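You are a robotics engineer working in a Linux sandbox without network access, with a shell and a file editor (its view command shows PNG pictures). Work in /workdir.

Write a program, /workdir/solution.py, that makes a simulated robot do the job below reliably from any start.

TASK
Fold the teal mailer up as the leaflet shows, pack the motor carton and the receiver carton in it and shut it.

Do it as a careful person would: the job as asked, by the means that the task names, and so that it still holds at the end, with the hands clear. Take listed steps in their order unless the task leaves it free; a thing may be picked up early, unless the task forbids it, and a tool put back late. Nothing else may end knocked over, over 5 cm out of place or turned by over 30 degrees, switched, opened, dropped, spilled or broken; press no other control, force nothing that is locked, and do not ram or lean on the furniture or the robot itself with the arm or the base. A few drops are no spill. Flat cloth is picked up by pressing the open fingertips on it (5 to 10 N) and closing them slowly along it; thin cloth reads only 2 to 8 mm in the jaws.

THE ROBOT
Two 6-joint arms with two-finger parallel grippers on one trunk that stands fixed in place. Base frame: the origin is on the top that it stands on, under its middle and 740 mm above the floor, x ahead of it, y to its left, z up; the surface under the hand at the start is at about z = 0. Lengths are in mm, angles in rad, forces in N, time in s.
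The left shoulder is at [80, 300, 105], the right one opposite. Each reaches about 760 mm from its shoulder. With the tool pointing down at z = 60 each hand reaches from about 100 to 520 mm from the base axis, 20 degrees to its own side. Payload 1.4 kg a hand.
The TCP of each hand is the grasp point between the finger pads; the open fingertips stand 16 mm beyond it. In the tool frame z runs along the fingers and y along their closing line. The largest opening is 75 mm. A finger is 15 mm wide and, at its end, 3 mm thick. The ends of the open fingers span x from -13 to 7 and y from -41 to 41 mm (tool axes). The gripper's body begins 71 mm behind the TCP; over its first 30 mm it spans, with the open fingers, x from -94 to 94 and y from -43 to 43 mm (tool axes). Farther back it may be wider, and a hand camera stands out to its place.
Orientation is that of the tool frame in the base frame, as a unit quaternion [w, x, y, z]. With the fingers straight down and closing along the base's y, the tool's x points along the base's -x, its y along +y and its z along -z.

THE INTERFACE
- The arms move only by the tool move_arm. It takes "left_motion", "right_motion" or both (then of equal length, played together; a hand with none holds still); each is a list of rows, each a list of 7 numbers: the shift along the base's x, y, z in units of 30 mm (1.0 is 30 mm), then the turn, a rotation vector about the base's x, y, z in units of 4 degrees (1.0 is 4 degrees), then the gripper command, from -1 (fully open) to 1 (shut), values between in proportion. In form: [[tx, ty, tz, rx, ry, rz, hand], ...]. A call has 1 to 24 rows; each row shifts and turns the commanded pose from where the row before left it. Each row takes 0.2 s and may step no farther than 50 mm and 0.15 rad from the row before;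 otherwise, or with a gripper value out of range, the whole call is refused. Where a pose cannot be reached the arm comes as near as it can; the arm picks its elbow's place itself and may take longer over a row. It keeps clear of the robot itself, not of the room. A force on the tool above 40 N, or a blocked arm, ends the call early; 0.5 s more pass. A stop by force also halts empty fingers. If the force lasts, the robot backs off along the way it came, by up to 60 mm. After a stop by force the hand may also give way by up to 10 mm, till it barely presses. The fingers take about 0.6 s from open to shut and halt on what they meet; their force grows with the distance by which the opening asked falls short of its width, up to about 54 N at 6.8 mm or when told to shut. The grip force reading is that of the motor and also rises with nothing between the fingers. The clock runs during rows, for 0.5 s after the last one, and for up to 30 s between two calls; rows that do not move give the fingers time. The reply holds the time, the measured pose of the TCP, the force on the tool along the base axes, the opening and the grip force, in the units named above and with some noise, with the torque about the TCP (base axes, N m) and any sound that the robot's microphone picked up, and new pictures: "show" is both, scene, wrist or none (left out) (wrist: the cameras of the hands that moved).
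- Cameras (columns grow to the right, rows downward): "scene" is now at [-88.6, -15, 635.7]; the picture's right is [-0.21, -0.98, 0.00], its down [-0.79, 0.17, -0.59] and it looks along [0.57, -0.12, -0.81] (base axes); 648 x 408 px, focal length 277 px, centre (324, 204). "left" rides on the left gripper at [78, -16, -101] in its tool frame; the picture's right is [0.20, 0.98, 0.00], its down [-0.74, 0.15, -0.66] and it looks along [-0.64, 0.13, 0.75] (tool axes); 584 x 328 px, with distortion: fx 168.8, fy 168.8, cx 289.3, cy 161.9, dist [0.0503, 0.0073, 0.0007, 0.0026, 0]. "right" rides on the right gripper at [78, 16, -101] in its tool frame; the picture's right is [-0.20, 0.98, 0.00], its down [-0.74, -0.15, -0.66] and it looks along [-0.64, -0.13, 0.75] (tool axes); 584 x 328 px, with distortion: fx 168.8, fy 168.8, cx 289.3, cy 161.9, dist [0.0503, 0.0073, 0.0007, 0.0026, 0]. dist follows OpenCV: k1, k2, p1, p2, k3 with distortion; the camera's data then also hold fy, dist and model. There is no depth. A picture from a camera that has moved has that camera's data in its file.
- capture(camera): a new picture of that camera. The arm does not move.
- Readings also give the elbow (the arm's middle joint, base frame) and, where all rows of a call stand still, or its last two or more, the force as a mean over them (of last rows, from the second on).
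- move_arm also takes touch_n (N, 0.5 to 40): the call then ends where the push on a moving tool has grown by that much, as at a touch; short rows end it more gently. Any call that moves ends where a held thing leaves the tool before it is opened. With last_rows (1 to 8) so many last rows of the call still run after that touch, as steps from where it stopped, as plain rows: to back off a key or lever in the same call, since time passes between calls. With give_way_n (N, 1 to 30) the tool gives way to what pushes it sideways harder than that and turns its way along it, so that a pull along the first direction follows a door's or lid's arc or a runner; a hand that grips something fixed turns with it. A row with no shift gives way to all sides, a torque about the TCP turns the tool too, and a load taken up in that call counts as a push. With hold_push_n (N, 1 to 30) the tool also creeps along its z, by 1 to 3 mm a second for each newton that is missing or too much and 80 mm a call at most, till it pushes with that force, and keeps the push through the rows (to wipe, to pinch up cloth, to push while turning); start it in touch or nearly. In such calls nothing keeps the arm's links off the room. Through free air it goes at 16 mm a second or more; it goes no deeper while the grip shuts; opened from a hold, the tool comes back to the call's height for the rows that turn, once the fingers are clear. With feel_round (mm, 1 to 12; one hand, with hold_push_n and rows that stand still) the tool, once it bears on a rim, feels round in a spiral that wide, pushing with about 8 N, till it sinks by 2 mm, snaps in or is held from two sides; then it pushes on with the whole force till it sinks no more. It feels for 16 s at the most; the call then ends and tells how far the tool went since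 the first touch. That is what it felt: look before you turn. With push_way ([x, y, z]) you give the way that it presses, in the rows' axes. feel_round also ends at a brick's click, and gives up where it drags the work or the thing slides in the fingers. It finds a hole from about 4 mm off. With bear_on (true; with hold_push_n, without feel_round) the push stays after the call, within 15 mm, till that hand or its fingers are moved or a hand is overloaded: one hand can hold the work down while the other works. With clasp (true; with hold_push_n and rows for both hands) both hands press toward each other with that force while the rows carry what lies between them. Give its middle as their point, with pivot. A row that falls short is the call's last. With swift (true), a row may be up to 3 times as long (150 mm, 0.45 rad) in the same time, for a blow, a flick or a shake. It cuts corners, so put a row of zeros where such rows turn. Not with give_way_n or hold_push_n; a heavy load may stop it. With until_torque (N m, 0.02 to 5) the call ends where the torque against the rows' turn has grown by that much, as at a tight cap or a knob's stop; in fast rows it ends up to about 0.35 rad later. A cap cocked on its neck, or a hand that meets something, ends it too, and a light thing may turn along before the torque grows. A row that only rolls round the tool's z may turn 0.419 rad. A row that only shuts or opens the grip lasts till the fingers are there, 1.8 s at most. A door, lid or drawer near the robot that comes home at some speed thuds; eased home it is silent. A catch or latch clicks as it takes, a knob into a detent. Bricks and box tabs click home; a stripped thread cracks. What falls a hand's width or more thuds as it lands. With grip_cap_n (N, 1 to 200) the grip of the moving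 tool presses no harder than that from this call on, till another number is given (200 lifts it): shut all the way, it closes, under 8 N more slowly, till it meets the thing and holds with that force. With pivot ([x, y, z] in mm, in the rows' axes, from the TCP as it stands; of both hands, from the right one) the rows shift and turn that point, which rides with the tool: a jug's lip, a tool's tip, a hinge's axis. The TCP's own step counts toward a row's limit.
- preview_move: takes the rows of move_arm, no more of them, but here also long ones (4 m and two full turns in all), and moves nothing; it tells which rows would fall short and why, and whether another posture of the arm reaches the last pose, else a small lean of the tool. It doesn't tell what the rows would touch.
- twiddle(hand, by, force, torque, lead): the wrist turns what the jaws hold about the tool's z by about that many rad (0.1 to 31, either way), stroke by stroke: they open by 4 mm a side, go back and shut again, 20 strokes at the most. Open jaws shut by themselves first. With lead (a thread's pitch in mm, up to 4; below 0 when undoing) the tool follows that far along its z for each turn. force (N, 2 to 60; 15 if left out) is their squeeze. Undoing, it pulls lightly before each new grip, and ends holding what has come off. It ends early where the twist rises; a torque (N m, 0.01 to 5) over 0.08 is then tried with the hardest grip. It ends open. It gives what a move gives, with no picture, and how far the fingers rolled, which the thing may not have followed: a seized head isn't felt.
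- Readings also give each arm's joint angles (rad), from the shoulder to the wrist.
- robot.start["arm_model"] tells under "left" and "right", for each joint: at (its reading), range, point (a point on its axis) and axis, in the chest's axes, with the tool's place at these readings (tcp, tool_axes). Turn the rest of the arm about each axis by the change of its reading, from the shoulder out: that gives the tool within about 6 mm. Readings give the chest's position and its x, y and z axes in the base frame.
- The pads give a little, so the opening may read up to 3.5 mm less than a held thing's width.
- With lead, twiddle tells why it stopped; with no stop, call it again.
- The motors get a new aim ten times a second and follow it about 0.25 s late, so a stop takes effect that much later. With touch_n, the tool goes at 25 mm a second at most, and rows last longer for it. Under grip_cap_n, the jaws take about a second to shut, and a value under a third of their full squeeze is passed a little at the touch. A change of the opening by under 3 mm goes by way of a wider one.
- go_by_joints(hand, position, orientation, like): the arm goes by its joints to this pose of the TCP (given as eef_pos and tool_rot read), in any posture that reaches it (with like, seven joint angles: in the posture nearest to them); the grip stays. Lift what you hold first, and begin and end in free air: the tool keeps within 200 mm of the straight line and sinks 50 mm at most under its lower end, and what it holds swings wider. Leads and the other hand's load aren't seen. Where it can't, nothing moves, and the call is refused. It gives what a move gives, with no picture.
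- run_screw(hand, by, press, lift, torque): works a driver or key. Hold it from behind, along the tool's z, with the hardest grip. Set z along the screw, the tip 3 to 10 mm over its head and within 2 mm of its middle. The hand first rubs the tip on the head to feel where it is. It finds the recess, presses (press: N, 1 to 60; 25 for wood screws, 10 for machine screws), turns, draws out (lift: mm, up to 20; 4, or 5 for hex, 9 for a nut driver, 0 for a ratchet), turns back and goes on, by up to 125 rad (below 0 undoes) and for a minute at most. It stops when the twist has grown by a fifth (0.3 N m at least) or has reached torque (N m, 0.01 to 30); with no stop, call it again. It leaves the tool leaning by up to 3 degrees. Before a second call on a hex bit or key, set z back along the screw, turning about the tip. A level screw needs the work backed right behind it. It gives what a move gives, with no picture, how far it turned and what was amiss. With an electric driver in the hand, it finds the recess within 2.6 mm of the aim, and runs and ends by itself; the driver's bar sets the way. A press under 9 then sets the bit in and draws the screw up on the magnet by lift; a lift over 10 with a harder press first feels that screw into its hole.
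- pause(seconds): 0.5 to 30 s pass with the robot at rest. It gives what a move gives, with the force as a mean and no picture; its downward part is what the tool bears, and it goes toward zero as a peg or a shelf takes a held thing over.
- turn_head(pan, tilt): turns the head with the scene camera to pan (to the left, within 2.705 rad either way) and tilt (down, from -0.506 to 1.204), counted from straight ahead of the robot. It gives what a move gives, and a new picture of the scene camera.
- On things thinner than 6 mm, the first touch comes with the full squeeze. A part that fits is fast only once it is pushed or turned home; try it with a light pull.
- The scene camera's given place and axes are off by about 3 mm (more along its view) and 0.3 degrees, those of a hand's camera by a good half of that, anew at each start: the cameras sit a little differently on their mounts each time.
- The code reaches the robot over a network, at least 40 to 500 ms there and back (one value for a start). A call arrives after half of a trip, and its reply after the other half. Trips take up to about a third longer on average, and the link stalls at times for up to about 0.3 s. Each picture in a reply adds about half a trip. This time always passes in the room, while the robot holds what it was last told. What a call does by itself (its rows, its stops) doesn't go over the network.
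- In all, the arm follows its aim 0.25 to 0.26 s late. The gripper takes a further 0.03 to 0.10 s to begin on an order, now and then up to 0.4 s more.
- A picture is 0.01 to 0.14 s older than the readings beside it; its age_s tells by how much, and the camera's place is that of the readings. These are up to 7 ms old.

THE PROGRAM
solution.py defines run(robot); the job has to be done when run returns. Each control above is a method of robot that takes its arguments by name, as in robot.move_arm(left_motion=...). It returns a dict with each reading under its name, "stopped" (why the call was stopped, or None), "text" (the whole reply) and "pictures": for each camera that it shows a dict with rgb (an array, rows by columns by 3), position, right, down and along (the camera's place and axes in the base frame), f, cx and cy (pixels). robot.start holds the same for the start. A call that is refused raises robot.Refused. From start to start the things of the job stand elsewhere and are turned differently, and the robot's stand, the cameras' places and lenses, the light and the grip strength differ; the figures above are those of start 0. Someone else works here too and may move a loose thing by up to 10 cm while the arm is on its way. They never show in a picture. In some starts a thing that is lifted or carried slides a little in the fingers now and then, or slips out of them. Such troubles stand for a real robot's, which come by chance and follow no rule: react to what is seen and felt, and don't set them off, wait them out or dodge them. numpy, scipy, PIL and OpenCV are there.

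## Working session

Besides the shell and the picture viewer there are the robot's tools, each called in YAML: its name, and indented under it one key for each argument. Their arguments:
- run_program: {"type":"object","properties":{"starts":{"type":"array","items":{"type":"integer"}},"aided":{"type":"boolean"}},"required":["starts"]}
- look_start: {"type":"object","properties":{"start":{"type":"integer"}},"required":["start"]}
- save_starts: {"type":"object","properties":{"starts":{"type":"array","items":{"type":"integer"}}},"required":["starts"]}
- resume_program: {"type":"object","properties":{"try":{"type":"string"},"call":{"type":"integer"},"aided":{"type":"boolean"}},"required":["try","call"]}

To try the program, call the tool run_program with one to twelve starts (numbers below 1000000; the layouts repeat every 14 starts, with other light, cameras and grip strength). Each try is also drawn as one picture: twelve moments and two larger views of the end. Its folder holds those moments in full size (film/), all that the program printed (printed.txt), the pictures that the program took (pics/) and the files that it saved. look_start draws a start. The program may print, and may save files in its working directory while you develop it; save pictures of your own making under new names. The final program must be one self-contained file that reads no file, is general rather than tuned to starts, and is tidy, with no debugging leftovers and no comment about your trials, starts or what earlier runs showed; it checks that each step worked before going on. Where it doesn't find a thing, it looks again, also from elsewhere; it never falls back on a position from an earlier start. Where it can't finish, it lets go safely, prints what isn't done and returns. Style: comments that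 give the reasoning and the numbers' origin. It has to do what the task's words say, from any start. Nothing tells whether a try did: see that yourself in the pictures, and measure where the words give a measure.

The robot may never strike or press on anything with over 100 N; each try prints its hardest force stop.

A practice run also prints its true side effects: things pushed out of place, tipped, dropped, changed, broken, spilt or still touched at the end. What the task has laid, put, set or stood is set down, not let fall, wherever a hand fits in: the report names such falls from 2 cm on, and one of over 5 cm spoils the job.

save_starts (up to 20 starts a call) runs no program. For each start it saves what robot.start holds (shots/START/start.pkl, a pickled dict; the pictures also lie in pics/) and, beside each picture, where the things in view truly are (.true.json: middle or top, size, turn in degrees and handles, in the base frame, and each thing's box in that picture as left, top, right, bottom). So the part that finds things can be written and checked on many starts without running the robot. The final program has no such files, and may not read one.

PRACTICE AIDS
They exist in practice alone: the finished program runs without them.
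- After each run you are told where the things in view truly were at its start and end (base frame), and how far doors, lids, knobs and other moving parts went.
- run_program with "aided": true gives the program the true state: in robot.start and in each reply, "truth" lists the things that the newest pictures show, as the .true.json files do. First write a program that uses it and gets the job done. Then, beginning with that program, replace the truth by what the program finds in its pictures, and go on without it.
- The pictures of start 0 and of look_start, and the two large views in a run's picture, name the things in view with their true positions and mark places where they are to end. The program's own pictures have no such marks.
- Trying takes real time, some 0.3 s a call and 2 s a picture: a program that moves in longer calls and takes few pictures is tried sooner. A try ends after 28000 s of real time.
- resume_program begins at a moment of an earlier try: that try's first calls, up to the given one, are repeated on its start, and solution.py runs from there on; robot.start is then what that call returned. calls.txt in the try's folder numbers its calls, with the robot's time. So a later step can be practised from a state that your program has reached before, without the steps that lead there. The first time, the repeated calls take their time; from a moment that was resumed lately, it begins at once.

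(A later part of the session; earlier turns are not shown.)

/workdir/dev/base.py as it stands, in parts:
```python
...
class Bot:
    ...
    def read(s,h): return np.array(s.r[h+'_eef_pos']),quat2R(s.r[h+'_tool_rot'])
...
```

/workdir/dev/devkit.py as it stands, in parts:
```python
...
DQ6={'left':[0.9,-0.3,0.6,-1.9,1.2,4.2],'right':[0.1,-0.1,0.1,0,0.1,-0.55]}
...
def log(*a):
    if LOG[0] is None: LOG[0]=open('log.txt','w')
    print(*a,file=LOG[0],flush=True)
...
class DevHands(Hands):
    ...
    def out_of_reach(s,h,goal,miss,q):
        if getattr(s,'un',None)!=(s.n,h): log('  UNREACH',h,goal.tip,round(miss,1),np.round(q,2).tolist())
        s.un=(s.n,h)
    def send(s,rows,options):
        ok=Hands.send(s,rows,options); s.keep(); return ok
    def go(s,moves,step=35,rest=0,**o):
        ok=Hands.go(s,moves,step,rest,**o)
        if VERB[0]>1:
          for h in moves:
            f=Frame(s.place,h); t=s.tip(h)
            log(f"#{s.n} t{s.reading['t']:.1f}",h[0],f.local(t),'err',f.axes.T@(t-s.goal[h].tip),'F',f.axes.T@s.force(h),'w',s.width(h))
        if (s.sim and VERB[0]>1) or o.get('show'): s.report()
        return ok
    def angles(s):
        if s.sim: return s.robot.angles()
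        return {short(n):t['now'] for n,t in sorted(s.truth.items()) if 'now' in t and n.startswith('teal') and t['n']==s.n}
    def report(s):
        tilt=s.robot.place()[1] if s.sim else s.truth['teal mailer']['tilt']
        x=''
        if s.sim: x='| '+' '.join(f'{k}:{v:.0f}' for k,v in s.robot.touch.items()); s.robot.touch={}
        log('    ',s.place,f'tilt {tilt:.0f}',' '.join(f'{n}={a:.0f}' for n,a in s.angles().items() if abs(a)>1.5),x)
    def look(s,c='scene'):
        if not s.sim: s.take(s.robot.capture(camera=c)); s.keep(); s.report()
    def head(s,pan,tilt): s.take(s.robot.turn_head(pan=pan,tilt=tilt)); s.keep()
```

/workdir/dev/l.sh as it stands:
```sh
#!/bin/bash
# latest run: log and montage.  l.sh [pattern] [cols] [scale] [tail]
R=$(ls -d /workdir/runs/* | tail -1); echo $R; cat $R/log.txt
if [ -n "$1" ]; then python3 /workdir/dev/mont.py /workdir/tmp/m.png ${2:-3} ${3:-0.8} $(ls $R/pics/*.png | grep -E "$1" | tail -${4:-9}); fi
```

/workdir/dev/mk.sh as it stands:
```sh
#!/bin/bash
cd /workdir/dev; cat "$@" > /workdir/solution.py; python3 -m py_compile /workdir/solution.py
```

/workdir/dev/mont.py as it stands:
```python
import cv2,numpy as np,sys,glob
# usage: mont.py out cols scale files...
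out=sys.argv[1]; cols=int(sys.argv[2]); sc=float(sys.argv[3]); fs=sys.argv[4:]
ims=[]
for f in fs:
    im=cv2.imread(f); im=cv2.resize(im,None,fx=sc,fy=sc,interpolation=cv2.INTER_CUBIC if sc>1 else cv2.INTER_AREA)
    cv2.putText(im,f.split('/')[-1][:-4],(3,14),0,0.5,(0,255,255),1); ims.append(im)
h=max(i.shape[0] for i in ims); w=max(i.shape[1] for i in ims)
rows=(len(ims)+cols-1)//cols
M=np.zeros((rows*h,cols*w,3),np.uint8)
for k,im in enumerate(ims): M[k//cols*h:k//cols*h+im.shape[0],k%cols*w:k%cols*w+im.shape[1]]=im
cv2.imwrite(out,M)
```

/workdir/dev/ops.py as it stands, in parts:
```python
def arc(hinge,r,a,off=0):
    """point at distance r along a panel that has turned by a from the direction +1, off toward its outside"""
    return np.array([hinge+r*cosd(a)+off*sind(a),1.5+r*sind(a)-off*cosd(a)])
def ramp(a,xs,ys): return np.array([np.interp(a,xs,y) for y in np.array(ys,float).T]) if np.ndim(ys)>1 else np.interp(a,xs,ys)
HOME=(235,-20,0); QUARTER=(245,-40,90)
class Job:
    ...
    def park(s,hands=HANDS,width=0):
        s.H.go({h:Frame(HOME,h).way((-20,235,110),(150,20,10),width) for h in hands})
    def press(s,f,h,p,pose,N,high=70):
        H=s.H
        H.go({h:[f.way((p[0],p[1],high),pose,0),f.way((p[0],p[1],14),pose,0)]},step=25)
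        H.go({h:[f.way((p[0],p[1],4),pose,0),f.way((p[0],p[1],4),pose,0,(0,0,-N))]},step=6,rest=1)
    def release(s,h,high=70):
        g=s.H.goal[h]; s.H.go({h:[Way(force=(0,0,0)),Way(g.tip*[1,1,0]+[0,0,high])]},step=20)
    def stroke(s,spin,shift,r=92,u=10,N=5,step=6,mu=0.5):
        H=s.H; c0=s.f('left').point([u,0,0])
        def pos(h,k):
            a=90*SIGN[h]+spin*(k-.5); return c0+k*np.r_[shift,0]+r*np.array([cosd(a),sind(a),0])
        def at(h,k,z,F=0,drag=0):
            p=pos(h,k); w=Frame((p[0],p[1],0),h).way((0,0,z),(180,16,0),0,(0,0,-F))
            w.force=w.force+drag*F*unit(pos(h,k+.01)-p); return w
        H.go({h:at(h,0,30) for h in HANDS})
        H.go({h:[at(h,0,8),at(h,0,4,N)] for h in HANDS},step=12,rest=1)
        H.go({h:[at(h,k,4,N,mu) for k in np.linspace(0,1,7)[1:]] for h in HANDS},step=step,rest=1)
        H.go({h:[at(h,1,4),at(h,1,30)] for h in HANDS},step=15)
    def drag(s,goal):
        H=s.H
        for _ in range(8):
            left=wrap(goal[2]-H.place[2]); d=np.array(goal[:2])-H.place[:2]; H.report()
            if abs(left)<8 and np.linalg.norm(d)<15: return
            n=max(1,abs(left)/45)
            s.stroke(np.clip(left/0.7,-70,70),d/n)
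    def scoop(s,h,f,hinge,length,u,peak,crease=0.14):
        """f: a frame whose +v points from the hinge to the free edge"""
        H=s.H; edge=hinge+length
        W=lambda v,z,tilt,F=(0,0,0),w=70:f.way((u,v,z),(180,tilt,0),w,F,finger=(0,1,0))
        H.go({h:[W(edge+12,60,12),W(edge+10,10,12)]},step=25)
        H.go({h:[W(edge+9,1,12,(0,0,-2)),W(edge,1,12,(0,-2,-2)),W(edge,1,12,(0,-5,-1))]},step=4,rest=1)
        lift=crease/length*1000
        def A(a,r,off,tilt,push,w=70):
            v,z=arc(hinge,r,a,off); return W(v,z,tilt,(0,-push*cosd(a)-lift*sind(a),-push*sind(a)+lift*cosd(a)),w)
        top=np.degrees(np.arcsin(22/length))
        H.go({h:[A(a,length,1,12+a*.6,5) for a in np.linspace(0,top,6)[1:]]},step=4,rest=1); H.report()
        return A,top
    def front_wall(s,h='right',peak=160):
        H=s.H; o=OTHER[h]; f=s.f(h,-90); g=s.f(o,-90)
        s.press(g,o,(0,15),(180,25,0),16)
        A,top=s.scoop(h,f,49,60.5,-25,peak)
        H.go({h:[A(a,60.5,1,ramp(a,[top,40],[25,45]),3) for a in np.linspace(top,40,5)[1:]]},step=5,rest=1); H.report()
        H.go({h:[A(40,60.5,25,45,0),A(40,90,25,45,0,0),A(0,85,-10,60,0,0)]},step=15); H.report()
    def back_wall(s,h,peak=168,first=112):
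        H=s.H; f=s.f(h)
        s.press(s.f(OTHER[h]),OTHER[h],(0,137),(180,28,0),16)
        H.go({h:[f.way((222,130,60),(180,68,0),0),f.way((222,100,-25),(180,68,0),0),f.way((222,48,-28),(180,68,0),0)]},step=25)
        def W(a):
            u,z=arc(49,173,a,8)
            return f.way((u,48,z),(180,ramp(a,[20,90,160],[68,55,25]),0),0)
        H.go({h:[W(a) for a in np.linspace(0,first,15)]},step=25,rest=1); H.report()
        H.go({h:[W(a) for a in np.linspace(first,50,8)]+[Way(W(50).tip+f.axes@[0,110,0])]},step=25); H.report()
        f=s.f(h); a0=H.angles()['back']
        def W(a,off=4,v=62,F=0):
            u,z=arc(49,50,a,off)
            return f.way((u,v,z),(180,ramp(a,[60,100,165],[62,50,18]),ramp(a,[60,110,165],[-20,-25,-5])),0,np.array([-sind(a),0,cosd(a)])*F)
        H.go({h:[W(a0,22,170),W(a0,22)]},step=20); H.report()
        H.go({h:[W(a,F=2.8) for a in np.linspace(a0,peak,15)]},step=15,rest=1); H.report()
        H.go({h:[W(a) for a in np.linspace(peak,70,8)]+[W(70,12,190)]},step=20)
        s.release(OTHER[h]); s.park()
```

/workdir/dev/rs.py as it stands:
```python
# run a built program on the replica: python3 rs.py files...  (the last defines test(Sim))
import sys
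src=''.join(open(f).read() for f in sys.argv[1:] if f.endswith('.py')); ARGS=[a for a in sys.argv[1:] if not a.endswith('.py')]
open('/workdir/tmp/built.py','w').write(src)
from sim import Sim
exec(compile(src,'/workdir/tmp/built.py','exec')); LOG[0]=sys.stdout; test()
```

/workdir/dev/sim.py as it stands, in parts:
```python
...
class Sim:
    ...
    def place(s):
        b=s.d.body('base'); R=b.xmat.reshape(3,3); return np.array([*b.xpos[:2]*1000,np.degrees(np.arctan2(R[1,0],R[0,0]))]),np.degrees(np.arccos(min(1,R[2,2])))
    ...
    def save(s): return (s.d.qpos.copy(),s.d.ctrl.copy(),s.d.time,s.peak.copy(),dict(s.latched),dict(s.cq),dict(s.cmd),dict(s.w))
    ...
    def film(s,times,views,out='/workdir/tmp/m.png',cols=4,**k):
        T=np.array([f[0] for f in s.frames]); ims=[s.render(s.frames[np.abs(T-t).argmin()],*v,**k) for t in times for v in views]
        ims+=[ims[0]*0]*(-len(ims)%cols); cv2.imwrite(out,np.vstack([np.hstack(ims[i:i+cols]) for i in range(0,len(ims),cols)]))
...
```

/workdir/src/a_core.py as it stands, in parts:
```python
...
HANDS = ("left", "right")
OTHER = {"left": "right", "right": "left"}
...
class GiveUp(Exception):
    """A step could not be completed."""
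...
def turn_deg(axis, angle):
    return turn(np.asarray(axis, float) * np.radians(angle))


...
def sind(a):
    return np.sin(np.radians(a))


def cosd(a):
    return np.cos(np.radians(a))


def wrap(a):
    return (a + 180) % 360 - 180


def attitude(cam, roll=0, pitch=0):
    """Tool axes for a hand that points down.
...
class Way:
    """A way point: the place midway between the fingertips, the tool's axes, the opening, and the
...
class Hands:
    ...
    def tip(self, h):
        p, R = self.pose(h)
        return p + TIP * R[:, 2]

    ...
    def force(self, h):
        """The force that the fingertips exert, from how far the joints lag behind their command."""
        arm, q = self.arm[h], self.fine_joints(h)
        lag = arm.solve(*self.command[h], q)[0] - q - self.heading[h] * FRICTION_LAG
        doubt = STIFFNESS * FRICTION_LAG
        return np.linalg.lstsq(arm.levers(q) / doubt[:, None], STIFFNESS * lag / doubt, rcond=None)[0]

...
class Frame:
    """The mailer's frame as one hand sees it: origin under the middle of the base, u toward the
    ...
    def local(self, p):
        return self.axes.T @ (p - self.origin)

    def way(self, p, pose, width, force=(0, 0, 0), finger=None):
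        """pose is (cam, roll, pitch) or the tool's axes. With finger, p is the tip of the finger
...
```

```bash
cd /workdir/dev; python3 - <<'EOF'
s=open('ops.py').read()
i=s.index('    def scoop'); j=s.index('    def back_wall')
s=s[:i]+'''    def scoop(s,h,f,hinge,length,u,peak,crease=0.14):
        """f: a frame whose +v points from the hinge to the free edge"""
        H=s.H; edge=hinge+length
        W=lambda v,z,tilt,F=(0,0,0):f.way((u,v,z),(180,tilt,0),40,F,finger=(0,1,0))
        H.go({h:[W(edge+12,60,12),W(edge+10,10,12)]},step=25)
        H.go({h:[W(edge+9,1,12,(0,0,-2)),W(edge,1,12,(0,-2,-2)),W(edge,1,12,(0,-5,-1))]},step=4,rest=1)
        lift=crease/length*1000
        def A(a,tilt,push,deep=2,lift=lift):
            v,z=arc(hinge,length,a,1.5)-deep*np.array([sind(tilt),cosd(tilt)])
            return W(v,z,tilt,(0,-push*cosd(a)-lift*sind(a),-push*sind(a)+lift*cosd(a)))
        top=np.degrees(np.arcsin(26/length))
        H.go({h:[A(top*k,12+k*k*38,5-2*k,0) for k in np.linspace(0,1,7)[1:]]},step=5); H.report()
        H.go({h:[A(top+3,52,1.5,18)]+[A(a,ramp(a,[35,95],[52,12]),0.5,16) for a in np.linspace(top+10,peak,8)]},step=10,rest=1); H.report()
        H.go({h:[A(a,ramp(a,[35,95],[52,12]),0,16,0) for a in np.linspace(peak,45,5)]+[A(42,45,0,-25,0)]},step=20); H.report()
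    def front_wall(s,h='right',peak=160):
        H=s.H; o=OTHER[h]; f=s.f(h,-90); g=s.f(o,-90)
        s.press(g,o,(0,20),(180,25,0),16)
        s.scoop(h,f,49,60.5,-25,90)
        f=s.f(h,-90); a0=H.angles()['front']
        def W(a,off=3,F=0):
            v,z=arc(49,48,a,off)
            return f.way((-22,v,z),(180,ramp(a,[50,100,160],[60,45,25]),0),0,np.array([0,-sind(a),cosd(a)])*F)
        H.go({h:[Way(W(a0,30).tip+[0,0,35],width=0),W(a0,22)]},step=15)
        for b0,b1 in ((a0,120),(120,135),(135,150),(150,165)):
            H.go({h:[W(a,F=3) for a in np.linspace(b0,b1,int((b1-b0)/7)+1)]},step=12,rest=1); H.report()
        H.go({h:[W(a) for a in np.linspace(165,60,8)]+[Way(W(60,20).tip+[0,0,50])]},step=20)
        s.release(o); s.park(); H.report()
    def swing(s,h,goal):
        H=s.H; a=H.angles()['front']; f=s.f(h); p0=H.place.copy()
        u,z=arc(49,35,a); R=attitude(90 if h=='left' else 90)
        W=lambda f,dz,w:f.way((-u,25,z+dz),turn_deg([0,1,0],a-90)@attitude(90,0,10),w)
        H.go({h:[W(f,60,40),W(f,0,40)]},step=20)
        H.go({h:Way(width=0)},rest=4)
        d=np.array(goal)-p0; d[2]=wrap(d[2])
        H.go({h:[W(Frame(p0+k*d,h),0,0) for k in np.linspace(0,1,8)]},step=15,rest=1)
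        H.go({h:Way(width=40)},rest=3); H.go({h:W(Frame(goal,h),60,40)}); H.report()
'''+s[j:]
s=s.replace('N=5,step=6','N=7,step=6').replace('left/0.7','left/0.8')
open('ops.py','w').write(s)
EOF
cat > t1.py <<'EOF'
def test():
    S=Sim(QUARTER,345); H=DevHands(S); J=Job(H); J.park(); t0=S.d.time
    J.front_wall(); t1=S.d.time; J.swing('right',HOME); J.park(); pickle.dump(S.save(),open('/workdir/tmp/s1.pkl','wb')); 
    S.film(list(np.linspace(t0+9,t1-5,9))+list(np.linspace(t1+4,S.d.time-3,3)),[(180,15)],cols=4,sc=0.7,c=(240,-50,90),size=(330,250))
EOF
python3 rs.py ../src/a_core.py devkit.py ops.py t1.py | tail -n +5 | awk '!(/^     / && /\| $/)'
```

```text
#3 t6.4 l [20.2  1.4  3.9] err [ 0.3  1.3 -0.1] F [  0.3  -0.2 -15.4] w 0
     [245.1 -39.9  90. ] tilt 0  | l_pad/base:35
#4 t8.3 r [-101.2  -26.7   12.6] err [-1.  -1.5 -1.5] F [-0.2  0.2  1. ] w 40.0
     [245.2 -39.7  90. ] tilt 0  | l_pad/base:26
#5 t10.2 r [-89.7 -24.4   4.6] err [ 0.9  1.1 -0.6] F [4.4 0.1 0.9] w 40.3
     [245.3 -39.3  90.1] tilt 0  | l_pad/base:38 r_pad/table:10 r_pad/front:5
#6 t13.5 r [-85.3 -26.1  49.9] err [ 7.  -0.6  8.4] F [ 0.1 -0.  -0. ] w 40.0
     [245.4 -39.   90.1] tilt 0 front=7 | l_pad/base:22 r_pad/front:5
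#7 t16.0 r [-16.3 -22.6  55. ] err [11.9  3.   3.1] F [-0.4  0.3  1. ] w 40.0
     [245.5 -38.8  90.1] tilt 0 front=7 | l_pad/base:36
#8 t18.7 r [-100.1  -25.1   73.3] err [-0.   0.8  0.6] F [ 0.4 -0.1 -0.5] w 40.0
     [245.7 -38.4  90.1] tilt 0 front=7 | l_pad/base:24
#9 t20.4 r [-99.5 -24.2   6.3] err [ 0.  -2.1 20.4] F [ 18.9   2.  -12.8] w 0
     [245.8 -38.3  90.1] tilt 0  | l_pad/base:22 r_pad/front:14 r_rail/table:20
#10 t24.5 r [-23.9 -21.1  46. ] err [4.3 1.2 1.4] F [-0.3  0.1  0.3] w 0
     [246.  -37.8  90.2] tilt 0 front=7 | r_rail/table:16 l_pad/base:26 r_pad/front:10
#11 t25.6 r [-15.3 -21.7  36.2] err [ 2.5  0.6 -1.4] F [-0.3  0.1  0.4] w 0
     [246.1 -37.7  90.2] tilt 0 front=7 | l_pad/base:23
#12 t26.7 r [ -9.8 -22.6  24.2] err [-0.1 -0.2 -3.9] F [-0.3  0.1  0.5] w 0
     [246.1 -37.6  90.2] tilt 0 front=7 | l_pad/base:23
#13 t27.8 r [ -7.9 -23.4  10.7] err [-3.5 -1.  -6.2] F [-0.2  0.1  0.3] w 0
     [246.2 -37.4  90.2] tilt 0 front=7 | l_pad/base:26
#14 t30.3 r [-91.4 -21.8  84.2] err [0.1 1.1 1.1] F [ 0.3 -0.1 -0.3] w 0
     [246.3 -37.1  90.2] tilt 0 front=7 | l_pad/base:29
#15 t32.2 l [16.2 -0.5 72.8] err [-0.9 -1.8  2.8] F [-0.2  0.3 -0.4] w 0
     [246.4 -37.1  90.2] tilt 0 front=7 | l_pad/base:21
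#16 t33.9 l [252.6  30.  110.7] err [ 0.4 -0.4  0.7] F [-0.4  0.2 -1.5] w 0
#16 t33.9 r [-217.6  -31.7  111. ] err [0.1 0.5 1. ] F [ 0.2 -0.2 -1. ] w 0
  UNREACH right [ 253.5 -163.7   80.1] 7.7 [-0.12, -0.64, 2.77, 0.7, 0.36, -2.04]
#18 t40.9 r [-92.4 -49.4  72.5] err [ -8.7 -74.3  66.4] F [ 10.3   3.2 -12.2] w 40.0
     [246.4 -37.1  90.2] tilt 0 front=7 | r_cam/table:52
  UNREACH right [ 271.7 -120.7    6. ] 310.5 [0.01, 0.29, 2.49, 1.27, 0.21, -2.04]
#19 t42.2 r [-92.4 -49.3  72.4] err [ -8.7 -74.3  66.4] F [ 10.4   3.2 -12.2] w 0
     [246.4 -37.1  90.2] tilt 0 front=7 | r_cam/table:36
  UNREACH right [ 271.7 -120.7    6. ] 310.5 [0.01, 0.29, 2.49, 1.27, 0.21, -2.04]
#22 t53.1 r [-136.1   10.7   60.1] err [-128.6  105.8   54.1] F [ 501.5 -500.3   37.3] w 0
     [246.4 -37.1  90.2] tilt 0 front=7 | r_cam/table:534 r_rail/table:887 r_m6/table:610 r_l4/table:1106
  UNREACH right [151.3 -45.    6. ] 283.4 [-1.49, 2.04, 3.03, -1.52, 0.08, 2.04]
#23 t57.0 r [-164.9   23.5   76.4] err [-157.4  118.6   70.4] F [ 895.6  187.9 -265.4] w 40.0
     [246.4 -37.1  90.2] tilt 0 front=7 | r_l4/table:1263 r_cam/table:385
  UNREACH right [151.3 -45.   36. ] 289.8 [-1.49, 2.04, 3.03, -1.52, 0.08, 2.04]
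#24 t57.7 r [-165.    23.6   76.5] err [-157.5  118.7   10.5] F [ 893.5  187.6 -264.5] w 40.0
     [246.4 -37.1  90.2] tilt 0 front=7 | r_l4/table:701 r_cam/table:193
  UNREACH right [154.8 -56.7  68.5] 292.5 [-1.47, 2.04, 3.03, -1.52, 0.15, 2.04]
#26 t64.3 l [252.2  29.5 112. ] err [-0.1 -0.8  2. ] F [-0.7  0.3 -2.3] w 0
#26 t64.3 r [-390.1  -17.5   78.4] err [-172.4   14.8  -31.6] F [  21.  1423.2  645. ] w 0
     [246.4 -37.1  90.2] tilt 0 front=7 | r_l4/table:2414 r_cam/table:519 r_l3/table:500 r_el/table:0
```

View /workdir/tmp/m.png

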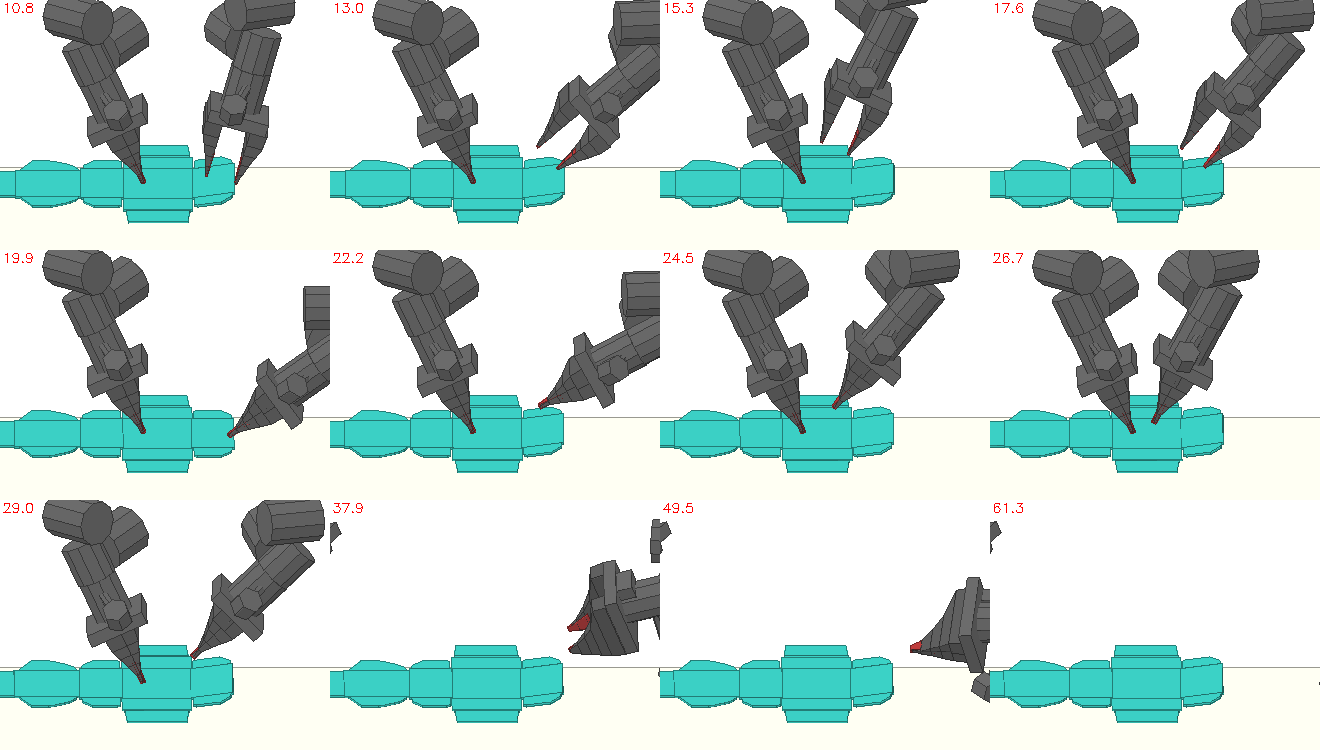

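```bash
cd /workdir/dev; python3 - <<'EOF'
s=open('devkit.py').read()
s=s.replace("        s.un=(s.n,h)\n","        s.un=(s.n,h)\n        if miss>12: raise GiveUp('unreachable')\n")
s=s.replace("        if (s.sim and VERB[0]>1) or o.get('show'): s.report()\n","        if VERB[0]>1: s.report()\n")
s=s.replace("""        log('    ',s.place,f'tilt {tilt:.0f}',' '.join(f'{n}={a:.0f}' for n,a in s.angles().items() if abs(a)>1.5),x)""",
"""        t=f"{s.place} tilt {tilt:.0f} "+' '.join(f'{n}={a:.0f}' for n,a in s.angles().items() if abs(a)>1.5)
        if t!=getattr(s,'said',0) or len(x)>2: log('    ',t,x)
        s.said=t""")
open('devkit.py','w').write(s)
s=open('ops.py').read()
i=s.index('    def scoop'); j=s.index('    def swing')
s=s[:i]+'''    def flick(s,h,f,hinge,length,u,top,crease=0.14,push=6,tilt=8):
        """f: a frame whose +v points from the hinge to the free edge"""
        H=s.H; edge=hinge+length; lift=crease/length*1000
        W=lambda v,z,F=(0,0,0):f.way((u,v,z),(180,tilt,0),50,F,finger=(0,1,0))
        H.go({h:[W(edge+12,60),W(edge+10,10)]},step=25)
        H.go({h:[W(edge+9,1,(0,0,-2)),W(edge,1,(0,-2,-2)),W(edge,1,(0,-push,-1))]},step=4,rest=1)
        def A(a): return W(*arc(hinge,length,a,1),(0,-push*cosd(a)-lift*sind(a),-push*sind(a)+lift*cosd(a)))
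        H.go({h:[A(a) for a in np.linspace(0,top,6)[1:]]},step=5)
        H.go({h:W(edge+25,35)},step=15)
    def front_wall(s,h='right',peak=160):
        H=s.H; o=OTHER[h]; f=s.f(h,-90); g=s.f(o,-90)
        s.press(g,o,(0,20),(180,25,0),14)
        s.flick(h,f,49,60.5,-25,32)
        f=s.f(h,-90); a0=H.angles()['front']
        if a0<8: raise GiveUp('flick')
        R=lambda a:(180,ramp(a,[30,100,160],[55,45,25]),0)
        def W(a,off=3,F=0):
            v,z=arc(49,48,a,off)
            return f.way((-22,v,max(z,3.5)),R(a),0,np.array([0,-sind(a),cosd(a)])*F)
        H.go({h:[f.way((-22,125,25),R(0),0),f.way((-22,120,3.5),R(0),0,(0,0,-1))]},step=12,rest=1)
        H.go({h:f.way((-22,97,3.5),R(0),0,(0,-3,-1))},step=5,rest=1)
        for b0,b1 in ((10,60),(60,120),(120,135),(135,150),(150,165)):
            H.go({h:[W(a,F=3) for a in np.linspace(b0,b1,int((b1-b0)/7)+1)]},step=12,rest=1)
        H.go({h:[W(a) for a in np.linspace(165,60,8)]+[Way(W(60,20).tip+[0,0,50])]},step=20)
        s.release(o); s.park(); H.report()
'''+s[j:]
open('ops.py','w').write(s)
EOF
cat > t1.py <<'EOF'
def test():
    S=Sim(QUARTER,345); H=DevHands(S); J=Job(H); J.park(); t0=t1=S.d.time
    try:
        J.front_wall(); t1=S.d.time; J.swing('right',HOME); J.park(); pickle.dump(S.save(),open('/workdir/tmp/s1.pkl','wb')); 
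    except GiveUp as e: print(e)
    S.film(list(np.linspace(t0+9,S.d.time,12)),[(180,15)],cols=4,sc=0.7,c=(240,-50,90),size=(330,250))
EOF
python3 rs.py ../src/a_core.py devkit.py ops.py t1.py | tail -n +5
```

```text
#3 t6.4 l [20.2  1.4  3.9] err [ 0.2  1.3 -0.1] F [  0.3  -0.2 -13.4] w 0
     [245.  -39.9  90. ] tilt 0  | l_pad/base:23
#4 t8.5 r [-96.1 -26.6  11.9] err [-1.1 -1.4 -1.5] F [-0.1  0.2  1.1] w 50.0
     [245.1 -39.7  90. ] tilt 0  | l_pad/base:26
#5 t10.6 r [-84.5 -24.5   3.6] err [ 0.8  0.8 -0.9] F [5.6 0.1 0.8] w 50.3
     [245.2 -39.5  90. ] tilt 0  | l_pad/base:25 r_pad/table:12 r_pad/front:6
#6 t12.9 r [-75.9 -24.4  35.8] err [ 1.   0.7 -0.4] F [ 6.  -0.  -0.4] w 50.3
     [245.2 -39.1  89.9] tilt 0 front=31 | l_pad/base:20 r_pad/front:6
#7 t13.8 r [-108.8  -27.3   39.2] err [ 1.9 -2.1  0.7] F [-0.4  0.3 -1.1] w 50.0
     [245.3 -39.1  90. ] tilt 0 front=17 | l_pad/base:34 r_pad/front:4
#8 t16.3 r [-121.3  -24.4    2.6] err [-1.1 -2.2 -0.9] F [ 1.2  0.6 -1.4] w 0
     [245.4 -38.9  90. ] tilt 0 front=17 | l_pad/base:19 r_pad/table:4
#9 t17.8 r [-95.8 -22.7   3.5] err [ 1.5 -0.4  0. ] F [-0.1  0.   0.7] w 0
     [245.5 -38.7  90. ] tilt 0 front=17 | l_pad/base:25
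#10 t20.1 r [-77.3 -22.4  38.4] err [-1.3 -0.2 -3.1] F [1.6 0.1 3.3] w 0
     [245.5 -38.7  90. ] tilt 0 front=58 | l_pad/base:24 r_f1/front:0 r_pad/front:3
#11 t22.4 r [-30.3 -22.4  42.2] err [-2.2 -0.3 -2.4] F [ 3. -0. -1.] w 0
     [245.4 -38.6  89.9] tilt 0 front=118 | l_pad/base:20 r_pad/front:4
#12 t23.5 r [-20.9 -22.4  36.5] err [-3.1 -0.3 -1.1] F [ 3.6 -0.1 -3. ] w 0
     [245.4 -38.4  89.9] tilt 0 front=131 Lfe=-2 Rfe=-2 | l_pad/base:21 r_pad/front:5
#13 t24.6 r [-16.6 -22.4  32.6] err [-6.8 -0.3  4.5] F [ 7.  -0.5 -9.1] w 0
     [245.4 -38.2  89.8] tilt 0 front=139 Lfe=-8 Rfe=-8 | l_pad/base:20 r_pad/front:12
#14 t25.7 r [-14.8 -22.5  30.4] err [-10.3  -0.4  13.6] F [ 10.7  -1.  -17.3] w 0
     [245.4 -38.   89.8] tilt 0 front=142 Lfe=-15 Rfe=-15 | l_pad/base:20 r_pad/front:22
#15 t28.2 r [-91.6 -20.9  84.2] err [0.2 1.  1.2] F [ 0.3 -0.1 -0.4] w 0
     [245.5 -37.7  89.8] tilt 0 front=75 | l_pad/base:23 r_pad/front:21
#16 t30.1 l [16.5 -0.7 73. ] err [-1.2 -1.3  3. ] F [-0.1  0.2 -0.5] w 0
     [245.5 -37.7  89.8] tilt 0 front=75 | l_pad/base:18
#17 t31.8 l [253.   31.1 110.7] err [ 0.4 -0.4  0.7] F [-0.4  0.2 -1.5] w 0
#17 t31.8 r [-217.3  -29.2  110.8] err [0.1 0.4 0.8] F [ 0.2 -0.1 -1. ] w 0
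  UNREACH right [ 260.7 -123.5   97.9] 6.0 [0.62, -0.13, 1.99, 1.26, 1.22, -2.04]
unreachable
```

```bash
cd /workdir/dev; python3 - <<'EOF'
s=open('ops.py').read()
s=s.replace("f.way((-u,25,z+dz),turn_deg([0,1,0],a-90)@attitude(90,0,10),w)","f.way((-49+(49-u)*dz/60*(w>0)+(49-u)*(w>0)*(dz==0),25,z+dz),attitude(90,0,10),w)")
s=s.replace("W=lambda f,dz,w:f.way((-49+(49-u)*dz/60*(w>0)+(49-u)*(w>0)*(dz==0),25,z+dz),attitude(90,0,10),w)","W=lambda f,dz,w:f.way((-u if w else -49,25,z+dz),attitude(90,0,10),w)")
s=s.replace("H.go({h:Way(width=0)},rest=4)","H.go({h:W(f,0,0)},step=3,rest=3)")
open('ops.py','w').write(s)
EOF
sed -i "s/J.swing('right',HOME); J.park();/J.swing('left',HOME); J.park(); J.back_wall('left',130);/" t1.py
python3 rs.py ../src/a_core.py devkit.py ops.py t1.py | tail -n +34
cat > m1.py <<'EOF'
def run(robot):
    H=DevHands(robot,DQ6); J=Job(H); H.head(0,1.2)
    try:
        H.go({h:Frame((260,0,0),h).way((0,170,90),(180,20,0),0) for h in HANDS})
        VERB[0]=1; J.drag(QUARTER); VERB[0]=2; J.park(); H.look()
        J.front_wall(); H.look()
    except GiveUp as e: log('GIVEUP',e)
EOF
./mk.sh ../src/a_core.py devkit.py ops.py m1.py
```

```text
#17 t31.8 r [-217.3  -29.2  110.8] err [0.1 0.4 0.8] F [ 0.2 -0.1 -1. ] w 0
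#18 t35.9 l [-56.8  27.4  31.3] err [ 1.2  2.4 -4. ] F [ 0.  -0.3  1.5] w 40.0
#19 t37.4 l [-48.8  25.5  35.8] err [-1.4 -3.8  0.5] F [ 0.1  0.7 -0.1] w 2.6
     [250.  -39.5  89.6] tilt 1 front=90 | l_pad/front:169 l_f0/front:20 l_f1/front:39 l_f2/front:9
#20 t40.9 l [-48.5  23.7  38. ] err [ 0.1 -1.6  2.6] F [ 0.1  0.2 -1.2] w 1.1
     [234.5 -20.5  -0.3] tilt 2 front=90 Rbe=2 Rout=2 | l_f0/front:20 l_f1/front:41 l_pad/front:159 l_f2/front:13
#21 t42.0 l [-53.4  26.5  37.5] err [-0.3 -0.3  2.2] F [ 0.1  0.1 -1.1] w 40.0
     [239.1 -22.1  -0.2] tilt 0 front=75 | l_pad/front:70
#22 t42.7 l [-61.6  24.3 101. ] err [ 0.5 -2.6  5.7] F [ 0.1  0.  -3. ] w 40.0
#23 t45.0 l [-24.9 237.6 109.8] err [ 0.1  0.6 -0.2] F [-0.1 -0.3 -0.7] w 0
#23 t45.0 r [-22.5 233.5 111.2] err [0.7 0.5 1.2] F [-0.2 -0.5 -1.3] w 0
#24 t46.9 r [ -2.3 137.   12.6] err [-2.3 -0.  -1.4] F [0.3 0.7 1.1] w 0
#25 t48.6 r [ -1.5 136.8   3.9] err [-1.5 -0.2 -0.1] F [  0.2   0.3 -15.5] w 0
     [239.1 -22.   -0.2] tilt 0 front=75 | r_pad/Rout:19
#26 t52.5 l [220.   44.9 -28. ] err [-2.1 -2.8  0. ] F [0.2 1.2 0.4] w 0
     [239.  -21.9  -0.2] tilt 0 front=75 | r_pad/Rout:20
#27 t56.0 l [ -4.2  48.1 165.7] err [2.6 0.1 0.8] F [-0.5  0.   0.2] w 0
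     [237.9 -22.1   0.2] tilt 0 front=75 back=104 lid=8 | r_pad/Rout:24 l_f1/tuck:1 l_f0/tuck:2 l_pad/tuck:2
#28 t60.3 l [170.7 159.3 128.4] err [ 1.6  3.  -0.4] F [-0.3 -1.7 -0.9] w 0
     [237.7 -21.9   0.3] tilt 0 front=75 back=52 | l_pad/tuck:1 r_pad/Rout:22 l_f0/tuck:1 l_f1/tuck:1
#29 t63.2 l [95.9 62.  28.3] err [-0.  -0.7  1.2] F [0.1 0.3 0.1] w 0
     [238.6 -22.   -0.1] tilt 0 front=75 back=59 | r_pad/Rout:23 l_rail/Lwing:7
#30 t66.9 l [39.5 62.  46.2] err [-2.8  2.8  3.8] F [-2.3 -1.4 -3.6] w 0
     [222.  -23.3   6.4] tilt 0 front=75 back=107 | l_rail/Lwing:1 r_pad/Rout:28 l_f0/back:1 l_f1/back:1 l_pad/back:5
#31 t70.2 l [195.8 135.3  44.1] err [ 1.6  1.3 -0.3] F [-1.5 -1.  -1. ] w 0
     [187.1 -30.4  22.8] tilt 0 front=75 back=54 Rtop=2 | l_pad/back:6 r_pad/Rout:35 l_rail/lid:2
#32 t72.1 r [ -0.1 137.   73.2] err [ 1.7 -2.7  3.2] F [-0.2  0.5 -1.1] w 0
     [182.7 -31.   24.3] tilt 0 front=75 back=54 | r_pad/Rout:27
#33 t73.8 l [129.1 211.5 111.7] err [-1.7  0.7  1.7] F [-0.  -0.3 -1. ] w 0
#33 t73.8 r [-62.5 217.8 110.8] err [0.3 0.4 0.8] F [-0.  -0.4 -1.1] w 0
```

run_program:
  starts: [6]
  aided: true

```text
start 6: the program ran to its end; ended at 55 s after 23 calls; force stops 0; side effects: spares box is still touched; picture: runs/026_start6/film.png
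truly, at the start (base frame, mm): teal mailer middle [261.0, -83.0, 2.0], turned 99.0 degrees; motor carton middle [277.0, -357.0, 10.0], turned -53.0 degrees; teal mailer inside top [257.0, -84.0, 3.0], turned 99.0 degrees; receiver carton middle [250.0, 218.0, 9.0], turned -4.0 degrees; teal mailer left inner wall middle [288.0, -262.0, 2.0], turned to -0.0 degrees (shut 90.0, open 0.0); teal mailer left front ear middle [353.0, -171.0, 2.0], turned to -0.0 degrees (shut 90.0, open 0.0); teal mailer left wall top middle [283.0, -229.0, 2.0], turned to -0.0 degrees (shut 90.0, open 0.0); teal mailer left outer wall middle [278.0, -196.0, 2.0], turned to -0.0 degrees (shut 90.0, open 0.0); teal mailer left back ear middle [199.0, -195.0, 2.0], turned to 0.0 degrees (shut 90.0, open 0.0); teal mailer front wall middle [339.0, -71.0, 2.0], turned to 0.0 degrees (shut 90.0, open 0.0); teal mailer right inner wall middle [233.0, 96.0, 2.0], turned to -0.0 degrees (shut 90.0, open 0.0); teal mailer right front ear middle [322.0, 29.0, 2.0], turned to -0.0 degrees (shut 90.0, open 0.0); teal mailer right wall top middle [238.0, 63.0, 2.0], turned to -0.0 degrees (shut 90.0, open 0.0); teal mailer left lid wing middle [120.0, -200.0, 2.0], turned to 0.0 degrees (shut 90.0, open 0.0); teal mailer back wall middle [182.0, -95.0, 2.0], turned to -0.0 degrees (shut 90.0, open 0.0); teal mailer right outer wall middle [243.0, 30.0, 2.0], turned to -0.0 degrees (shut 90.0, open 0.0)
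truly, at the end (base frame, mm): teal mailer middle [243.0, -41.0, 2.0], turned 2.0 degrees; motor carton middle [277.0, -357.0, 10.0], turned -53.0 degrees; teal mailer inside top [243.0, -37.0, 3.0], turned 2.0 degrees; receiver carton middle [271.0, 244.0, 9.0], turned -5.0 degrees; teal mailer back wall middle [240.0, 39.0, 2.0], turned to 0.0 degrees (shut 90.0, open 0.0); teal mailer front wall middle [246.0, -120.0, 2.0], turned to -0.0 degrees (shut 90.0, open 0.0); teal mailer left front ear middle [145.0, -122.0, 2.0], turned to 0.3 degrees (shut 90.0, open 0.0); teal mailer left back ear middle [139.0, 34.0, 2.0], turned to 0.4 degrees (shut 90.0, open 0.0); teal mailer left outer wall middle [129.0, -45.0, 2.0], turned to 0.0 degrees (shut 90.0, open 0.0); teal mailer right back ear middle [341.0, 41.0, 2.0], turned to 0.5 degrees (shut 90.0, open 0.0); teal mailer right outer wall middle [357.0, -37.0, 2.0], turned to 0.1 degrees (shut 90.0, open 0.0); teal mailer lid middle [237.0, 116.0, 2.0], turned to -0.0 degrees (shut 90.0, open 0.0); teal mailer right front ear middle [347.0, -115.0, 2.0], turned to 0.1 degrees (shut 90.0, open 0.0); teal mailer left wall top middle [95.0, -46.0, 2.0], turned to 0.1 degrees (shut 90.0, open 0.0); teal mailer left lid wing middle [143.0, 113.0, 2.0], turned to 0.3 degrees (shut 90.0, open 0.0); teal mailer right wall top middle [391.0, -36.0, 2.0], turned to 0.2 degrees (shut 90.0, open 0.0)
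truly, parts that move: teal mailer left inner wall turns from 90 (shut) to 0 (open) degrees: -0 at the start, -0 to -0 on the way, 0 at the end; teal mailer left front ear turns from 90 (shut) to 0 (open) degrees: -0 at the start, -0 to 0.3 on the way, 0.3 at the end; teal mailer left wall top turns from 90 (shut) to 0 (open) degrees: -0 at the start, -0 to 0.1 on the way, 0.1 at the end; teal mailer left outer wall turns from 90 (shut) to 0 (open) degrees: -0 at the start, -0 to -0 on the way, 0 at the end; teal mailer left back ear turns from 90 (shut) to 0 (open) degrees: 0 at the start, 0 to 0.4 on the way, 0.4 at the end; teal mailer front wall turns from 90 (shut) to 0 (open) degrees: 0 at the start, 0 to 0.1 on the way, -0 at the end; teal mailer right inner wall turns from 90 (shut) to 0 (open) degrees: -0 at the start, -0 to 0.1 on the way, 0.1 at the end; teal mailer right front ear turns from 90 (shut) to 0 (open) degrees: -0 at the start, -0 to 0.1 on the way, 0.1 at the end
```

```bash
cd /workdir/dev; ./l.sh
```

```text
/workdir/runs/026_start6
#2 t4.0 l [ -38.6 -247.9   89.7] err [-0.   2.1 -0.3] F [-0.6 -1.1  2.4] w 0.0
#2 t4.0 r [ 15.4 -85.1  89.2] err [ 0.8  0.7 -0.8] F [-0.1 -0.7  1.4] w 0.0
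     [ 261.  -83. -171.] tilt 0  
     [246. -75. 137.] tilt 0  
     [241. -50.  98.] tilt 0  
     [243. -41.  92.] tilt 0  
#16 t37.5 l [258.7  19.3 111.7] err [1.9 0.3 1.7] F [-1.6  0.5 -3.7] w 0.0
#16 t37.5 r [-212.6  -35.2  110. ] err [0.3 0.3 0. ] F [-0.3  0.2  0.5] w 0.0
#18 t41.8 l [18.2  2.  12.3] err [-1.8  2.  -1.7] F [ 1.5 -0.6  2.3] w 0.0
#19 t44.2 l [22.7  1.6  0.7] err [ 2.7  1.6 -3.3] F [  1.4   0.2 -11.4] w 0.0
#20 t47.0 r [-94.1 -26.3  11.7] err [ 0.6 -1.3 -1.8] F [-0.7  0.3  2.2] w 50.0
#21 t49.8 r [-82.9 -24.3   4.3] err [ 1.9  0.7 -0.2] F [5.2 0.1 1.4] w 50.7
#22 t52.8 r [-47.7 -12.6  42.6] err [28.4 12.4  6.4] F [ 0.5 -0.3  1.5] w 50.0
#23 t54.4 r [-107.4  -28.6   36.4] err [ 2.4 -3.6 -2.1] F [-1.4  0.7  2.5] w 50.0
GIVEUP flick
```

```bash
cd /workdir/dev; cat e4.py | head -60; cat ../runs/021_start6/log.txt | cut -c1-170 | tail -45
```

```text
def run(robot):
    b=Bot(robot,DQ6,('017_start6',17))
    o,B=b.box(); P=lambda x,y,z:o+B@[x,y,z]; T=lambda z,y:B@tool(z,y)
    b.go(left=[(P(0,30,25),None),(P(10,40,25),T([0,-0.45,-1],[1,0.6,0])),(P(10,40,8),None),(P(10,40,3),None),(None,None,None,[0,0,-10])],step=15,hold=1,show='wrist')
    w=20; g=1-2*w/75
    def RR(t): a=np.radians(t); return T([0,np.sin(a),-np.cos(a)],[0,1,0])
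    def Q(x,y,z,t,F=(0,0,0)): return (P(x,y,z)+w/2*RR(t)[:,1],RR(t),g,B@F)
    lf=lambda:log('   lower finger',B.T@(b.tip('right')-w/2*b.pose('right')[1][:,1]-o))
    X=75; E=-124.3
    for name,t0,t1 in (('20',20,20),('roll',20,50),('35',35,35),('10',10,10)):
        log(name); o,B=b.box()
        b.go(right=Q(X,E-12,30,t0))
        b.go(right=[Q(X,E-12,8,t0),Q(X,E-8,0,t0,(0,0,-.5))],step=5,hold=1); lf()
        b.go(right=[Q(X,E,0,t0,(0,1,-.5)),Q(X,E,0,t0,(0,5,-.5))],step=4,hold=1,show='wrist'); lf()
        if t1!=t0: b.go(right=Q(X,E+1,2,t1,(0,5,0)),step=10,hold=1,show='wrist'); lf()
        b.go(right=Q(X,E+1,9,t1,(0,4,1)),step=30,hold=1,show='wrist'); lf()
        b.go(right=[Q(X,E-12,10,t1),Q(X,E-12,30,t1)],step=10,hold=1,show='wrist')
#1 r tip [128.2 -86.4  92.1] err [1.4 1.5 2.1] F [0.5 0.5 0.2] w 75.1
#2 l tip [184.7 260.4 162.8] err [ 3.1  2.6 -2.2] F [ 0.6  0.1 -1. ] w 75.1
#3 r tip [114.5 219.8  69.4] err [-0.   2.   4.4] F [ 4.1  5.8 -0.8] w 75.1
#4 l tip [153.3  90.2 161.3] err [-1.7  0.3  1.3] F [-0.2 -0.   0.5] w 75.1
#5 r tip [114.9 220.3  71. ] err [0.5 2.6 6. ] F [ 4.3  6.2 -0.8] w 75.1
     [261.0, -83.0, 2.0] 99.0 0 
#7 r tip [115.4 220.3  71.2] err [0.9 2.5 6.2] F [ 4.6  6.6 -0.8] w 0.0
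     [261.0, -83.0, 2.0] 99.0 0 
#9 r tip [111.7 220.9  93.9] err [-2.7  3.1 -1.1] F [ 1.5  2.5 -0.1] w 0.0
     [261.0, -83.0, 2.0] 99.0 0 
#11 r tip [112.4 220.5  94.1] err [-2.1  2.7 -0.9] F [ 1.8  2.5 -0.1] w 75.1
     [261.0, -83.0, 2.0] 99.0 0 
  TEXT [('left hand out of reach, approached as far as the arm can', 'row 2 (row 2: the arm would meet the other arm; short by 6.0 mm and 0.0 rad)')]
#13 l tip [128.2  67.6 160.6] err [ 9.1 12.5  0.6] F [1.  2.  0.2] w 75.1
  TEXT [('left hand out of reach, approached as far as the arm can', 'row 2 (row 2: the arm would meet the other arm; short by 6.0 mm and 0.0 rad)')]
#14 r tip [113.8 218.8  67.1] err [-0.7  1.   2.1] F [ 3.3  4.7 -0.8] w 75.1
  TEXT [('left hand out of reach, approached as far as the arm can', 'row 2 (row 2: the arm would meet the other arm; short by 6.0 mm and 0.0 rad)')]
     [261.0, -83.0, 2.0] 99.0 0 
```

```bash
cd /workdir/runs; for r in 019 020; do echo $r; cut -c1-150 ${r}_start6/log.txt | tail -48; done
```

```text
019
   lower finger [  74.5 -133.7    0.3]
#21 r tip [  73.9 -112.9    4.6] err [-1.1  2.   1.2] F [ 0.3 -4.7  1.4] w 20.7
     [261.0, -83.0, 2.0] 99.0 0 
   lower finger [  73.9 -122.2    1. ]
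#22 r tip [  72.3 -100.5   16.9] err [-2.7 13.4  4.4] F [-0.3 -0.9 -0.9] w 20.1
     [261.0, -83.0, 2.0] 99.0 0 Rfe=0.2
   lower finger [  72.3 -109.7   12.9]
#23 r tip [  75.1 -123.7   33. ] err [ 0.1  3.2 -0.5] F [-0.   0.9  0. ] w 20.1
     [261.0, -83.0, 2.0] 99.0 0 Rfe=0.2
roll
#24 r tip [  75.2 -123.8   33.1] err [ 0.2  3.1 -0.4] F [0.  0.8 0.1] w 20.1
#25 r tip [  73.4 -119.7    4. ] err [-1.6  3.2  0.6] F [0.4 0.9 0.5] w 20.1
   lower finger [  73.4 -129.     0.4]
#26 r tip [  73.4 -112.3    4.9] err [-1.6  2.6  1.4] F [ 0.2 -4.4  0.9] w 20.7
     [261.0, -83.0, 2.0] 99.0 0 
   lower finger [  73.4 -121.6    1.3]
#27 r tip [  73.  -114.9   12.1] err [-2.   2.   2.4] F [-0.4 -4.4  0.1] w 20.4
     [261.0, -83.0, 2.0] 99.0 0 Rfe=2.7
   lower finger [  72.9 -121.3    4.4]
#28 r tip [  73.5 -114.4   17.7] err [-1.5  2.4  1. ] F [-0.3 -3.3 -0.8] w 20.4
     [261.0, -83.0, 2.0] 99.0 0 Rfe=9.4
   lower finger [  73.4 -120.8    9.9]
#29 r tip [  74.6 -130.6   37.1] err [-0.4 -0.7 -0.5] F [-0.2 -0.4  0.2] w 20.1
     [261.0, -83.0, 2.0] 99.0 0 
35
#30 r tip [  75.1 -128.    33.4] err [ 0.1  0.1 -2.3] F [ 0.1  0.3 -0.5] w 20.1
#31 r tip [  75.7 -123.7    7. ] err [0.7 0.5 1.3] F [0.  0.  0.7] w 20.1
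   lower finger [  75.7 -131.8    1.3]
#32 r tip [  75.6 -112.8    8.9] err [0.6 3.3 3.2] F [ 0.4 -4.5  1.3] w 20.4
     [261.0, -83.0, 2.0] 99.0 0 
   lower finger [  75.6 -120.9    3.1]
#33 r tip [  72.  -103.6   20.4] err [-3.  11.5  5.7] F [-0.3 -1.2 -0.1] w 20.1
     [261.0, -83.0, 2.0] 99.0 0 
   lower finger [  71.9 -111.4   14.2]
#34 r tip [  75.6 -129.1   34.1] err [ 0.6 -1.  -1.6] F [-0.1 -0.3  0.3] w 20.1
     [261.0, -83.0, 2.0] 99.0 0 
10
#35 r tip [  73.4 -127.    31. ] err [-1.6 -0.6 -0.8] F [-0.3 -0.1 -0.2] w 20.1
#36 r tip [  75.3 -124.2    1.7] err [ 0.3 -1.7 -0.1] F [ 0.2 -0.3  0.7] w 20.1
   lower finger [  75.3 -134.    -0. ]
#37 r tip [  73.7 -112.5    2.3] err [0.7 3.2 0.6] F [ 0.  -4.3  0.1] w 20.7
     [261.0, -83.0, 2.0] 100.0 0 
   lower finger [  75.7 -121.     0.5]
#38 r tip [  73.7 -112.3    9.3] err [ 0.6  2.5 -1.4] F [-0.2 -3.4 -2.2] w 20.4
     [261.0, -83.0, 2.0] 100.0 0 Rfe=8.2
   lower finger [  75.6 -120.8    7.5]
#39 r tip [  73.  -128.    29.3] err [ 0.2 -0.3 -2.5] F [-0.1  0.2 -1. ] w 20.1
     [261.0, -83.0, 2.0] 100.0 0 Rfe=0.2
020
#1 r tip [125.4 -88.   89.2] err [-1.4 -0.  -0.8] F [-0.3 -0.2  0.1] w 75.1
#2 l tip [180.4 258.5 163. ] err [-1.1  0.7 -2. ] F [-0.  -0.1 -0.7] w 75.1
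#3 r tip [112.4 218.5  68.1] err [-2.1  0.8  3.1] F [ 0.6  1.2 -0. ] w 75.1
#4 l tip [153.9  90.8 163.2] err [-1.1  1.   3.2] F [-0.5  0.4  1.2] w 75.1
#5 r tip [112.4 218.9  68.6] err [-2.   1.2  3.6] F [ 0.7  1.4 -0.1] w 75.1
     [261.0, -83.0, 2.0] 99.0 0 
```

```bash
cd /workdir/dev; cat > m1.py <<'EOF'
def run(robot):
    H=DevHands(robot,DQ6,('026_start6',19)); J=Job(H); h='right'; VERB[0]=0; edge=109.5
    for tilt,down,push,pitch,ff in ((8,4,6,0,0),(0,4,6,0,0),(-8,4,6,0,0),(18,4,6,0,0),(8,4,10,0,0),(0,4,10,0,0),(0,2,3,0,0),(8,4,6,15,0),(8,4,6,-15,0),(30,5,6,0,0)):
        f=J.f(h,-90); w=50 if tilt>3 else 0
        W=lambda v,z,F=(0,0,0):f.way((-25,v,z),(180,tilt,pitch),w,F,finger=(0,1,0))
        def st():
            p=f.local(H.tip(h)-H.goal[h].R[:,1]*w/2*np.sign(H.goal[h].R[:,1]@f.axes@[0,-1,0])); return f"{p[1:]} F{(f.axes.T@H.force(h))[1:]} a={H.angles().get('front')}"
        H.go({h:[W(edge+14,30),W(edge+12,8)]},step=25)
        H.go({h:[W(edge+10,0,(0,0,-down)),W(edge,0,(0,-2,-down)),W(edge,0,(0,-push,-down))]},step=4,rest=1); a=st()
        H.go({h:[W(edge,0,(0,-push,0)),W(edge,1,(0,-push,1)),W(edge,4,(0,-push,1.5))]},step=2,rest=1); b=st()
        H.go({h:[W(edge,9,(0,-push,1.5))]},step=2,rest=1); c=st()
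        H.go({h:[W(edge+14,12),W(edge+14,30)]},step=15)
        log((tilt,down,push,pitch),a,'|',b,'|',c,H.place)
EOF
./mk.sh ../src/a_core.py devkit.py ops.py m1.py
```

```text
(no output)
```

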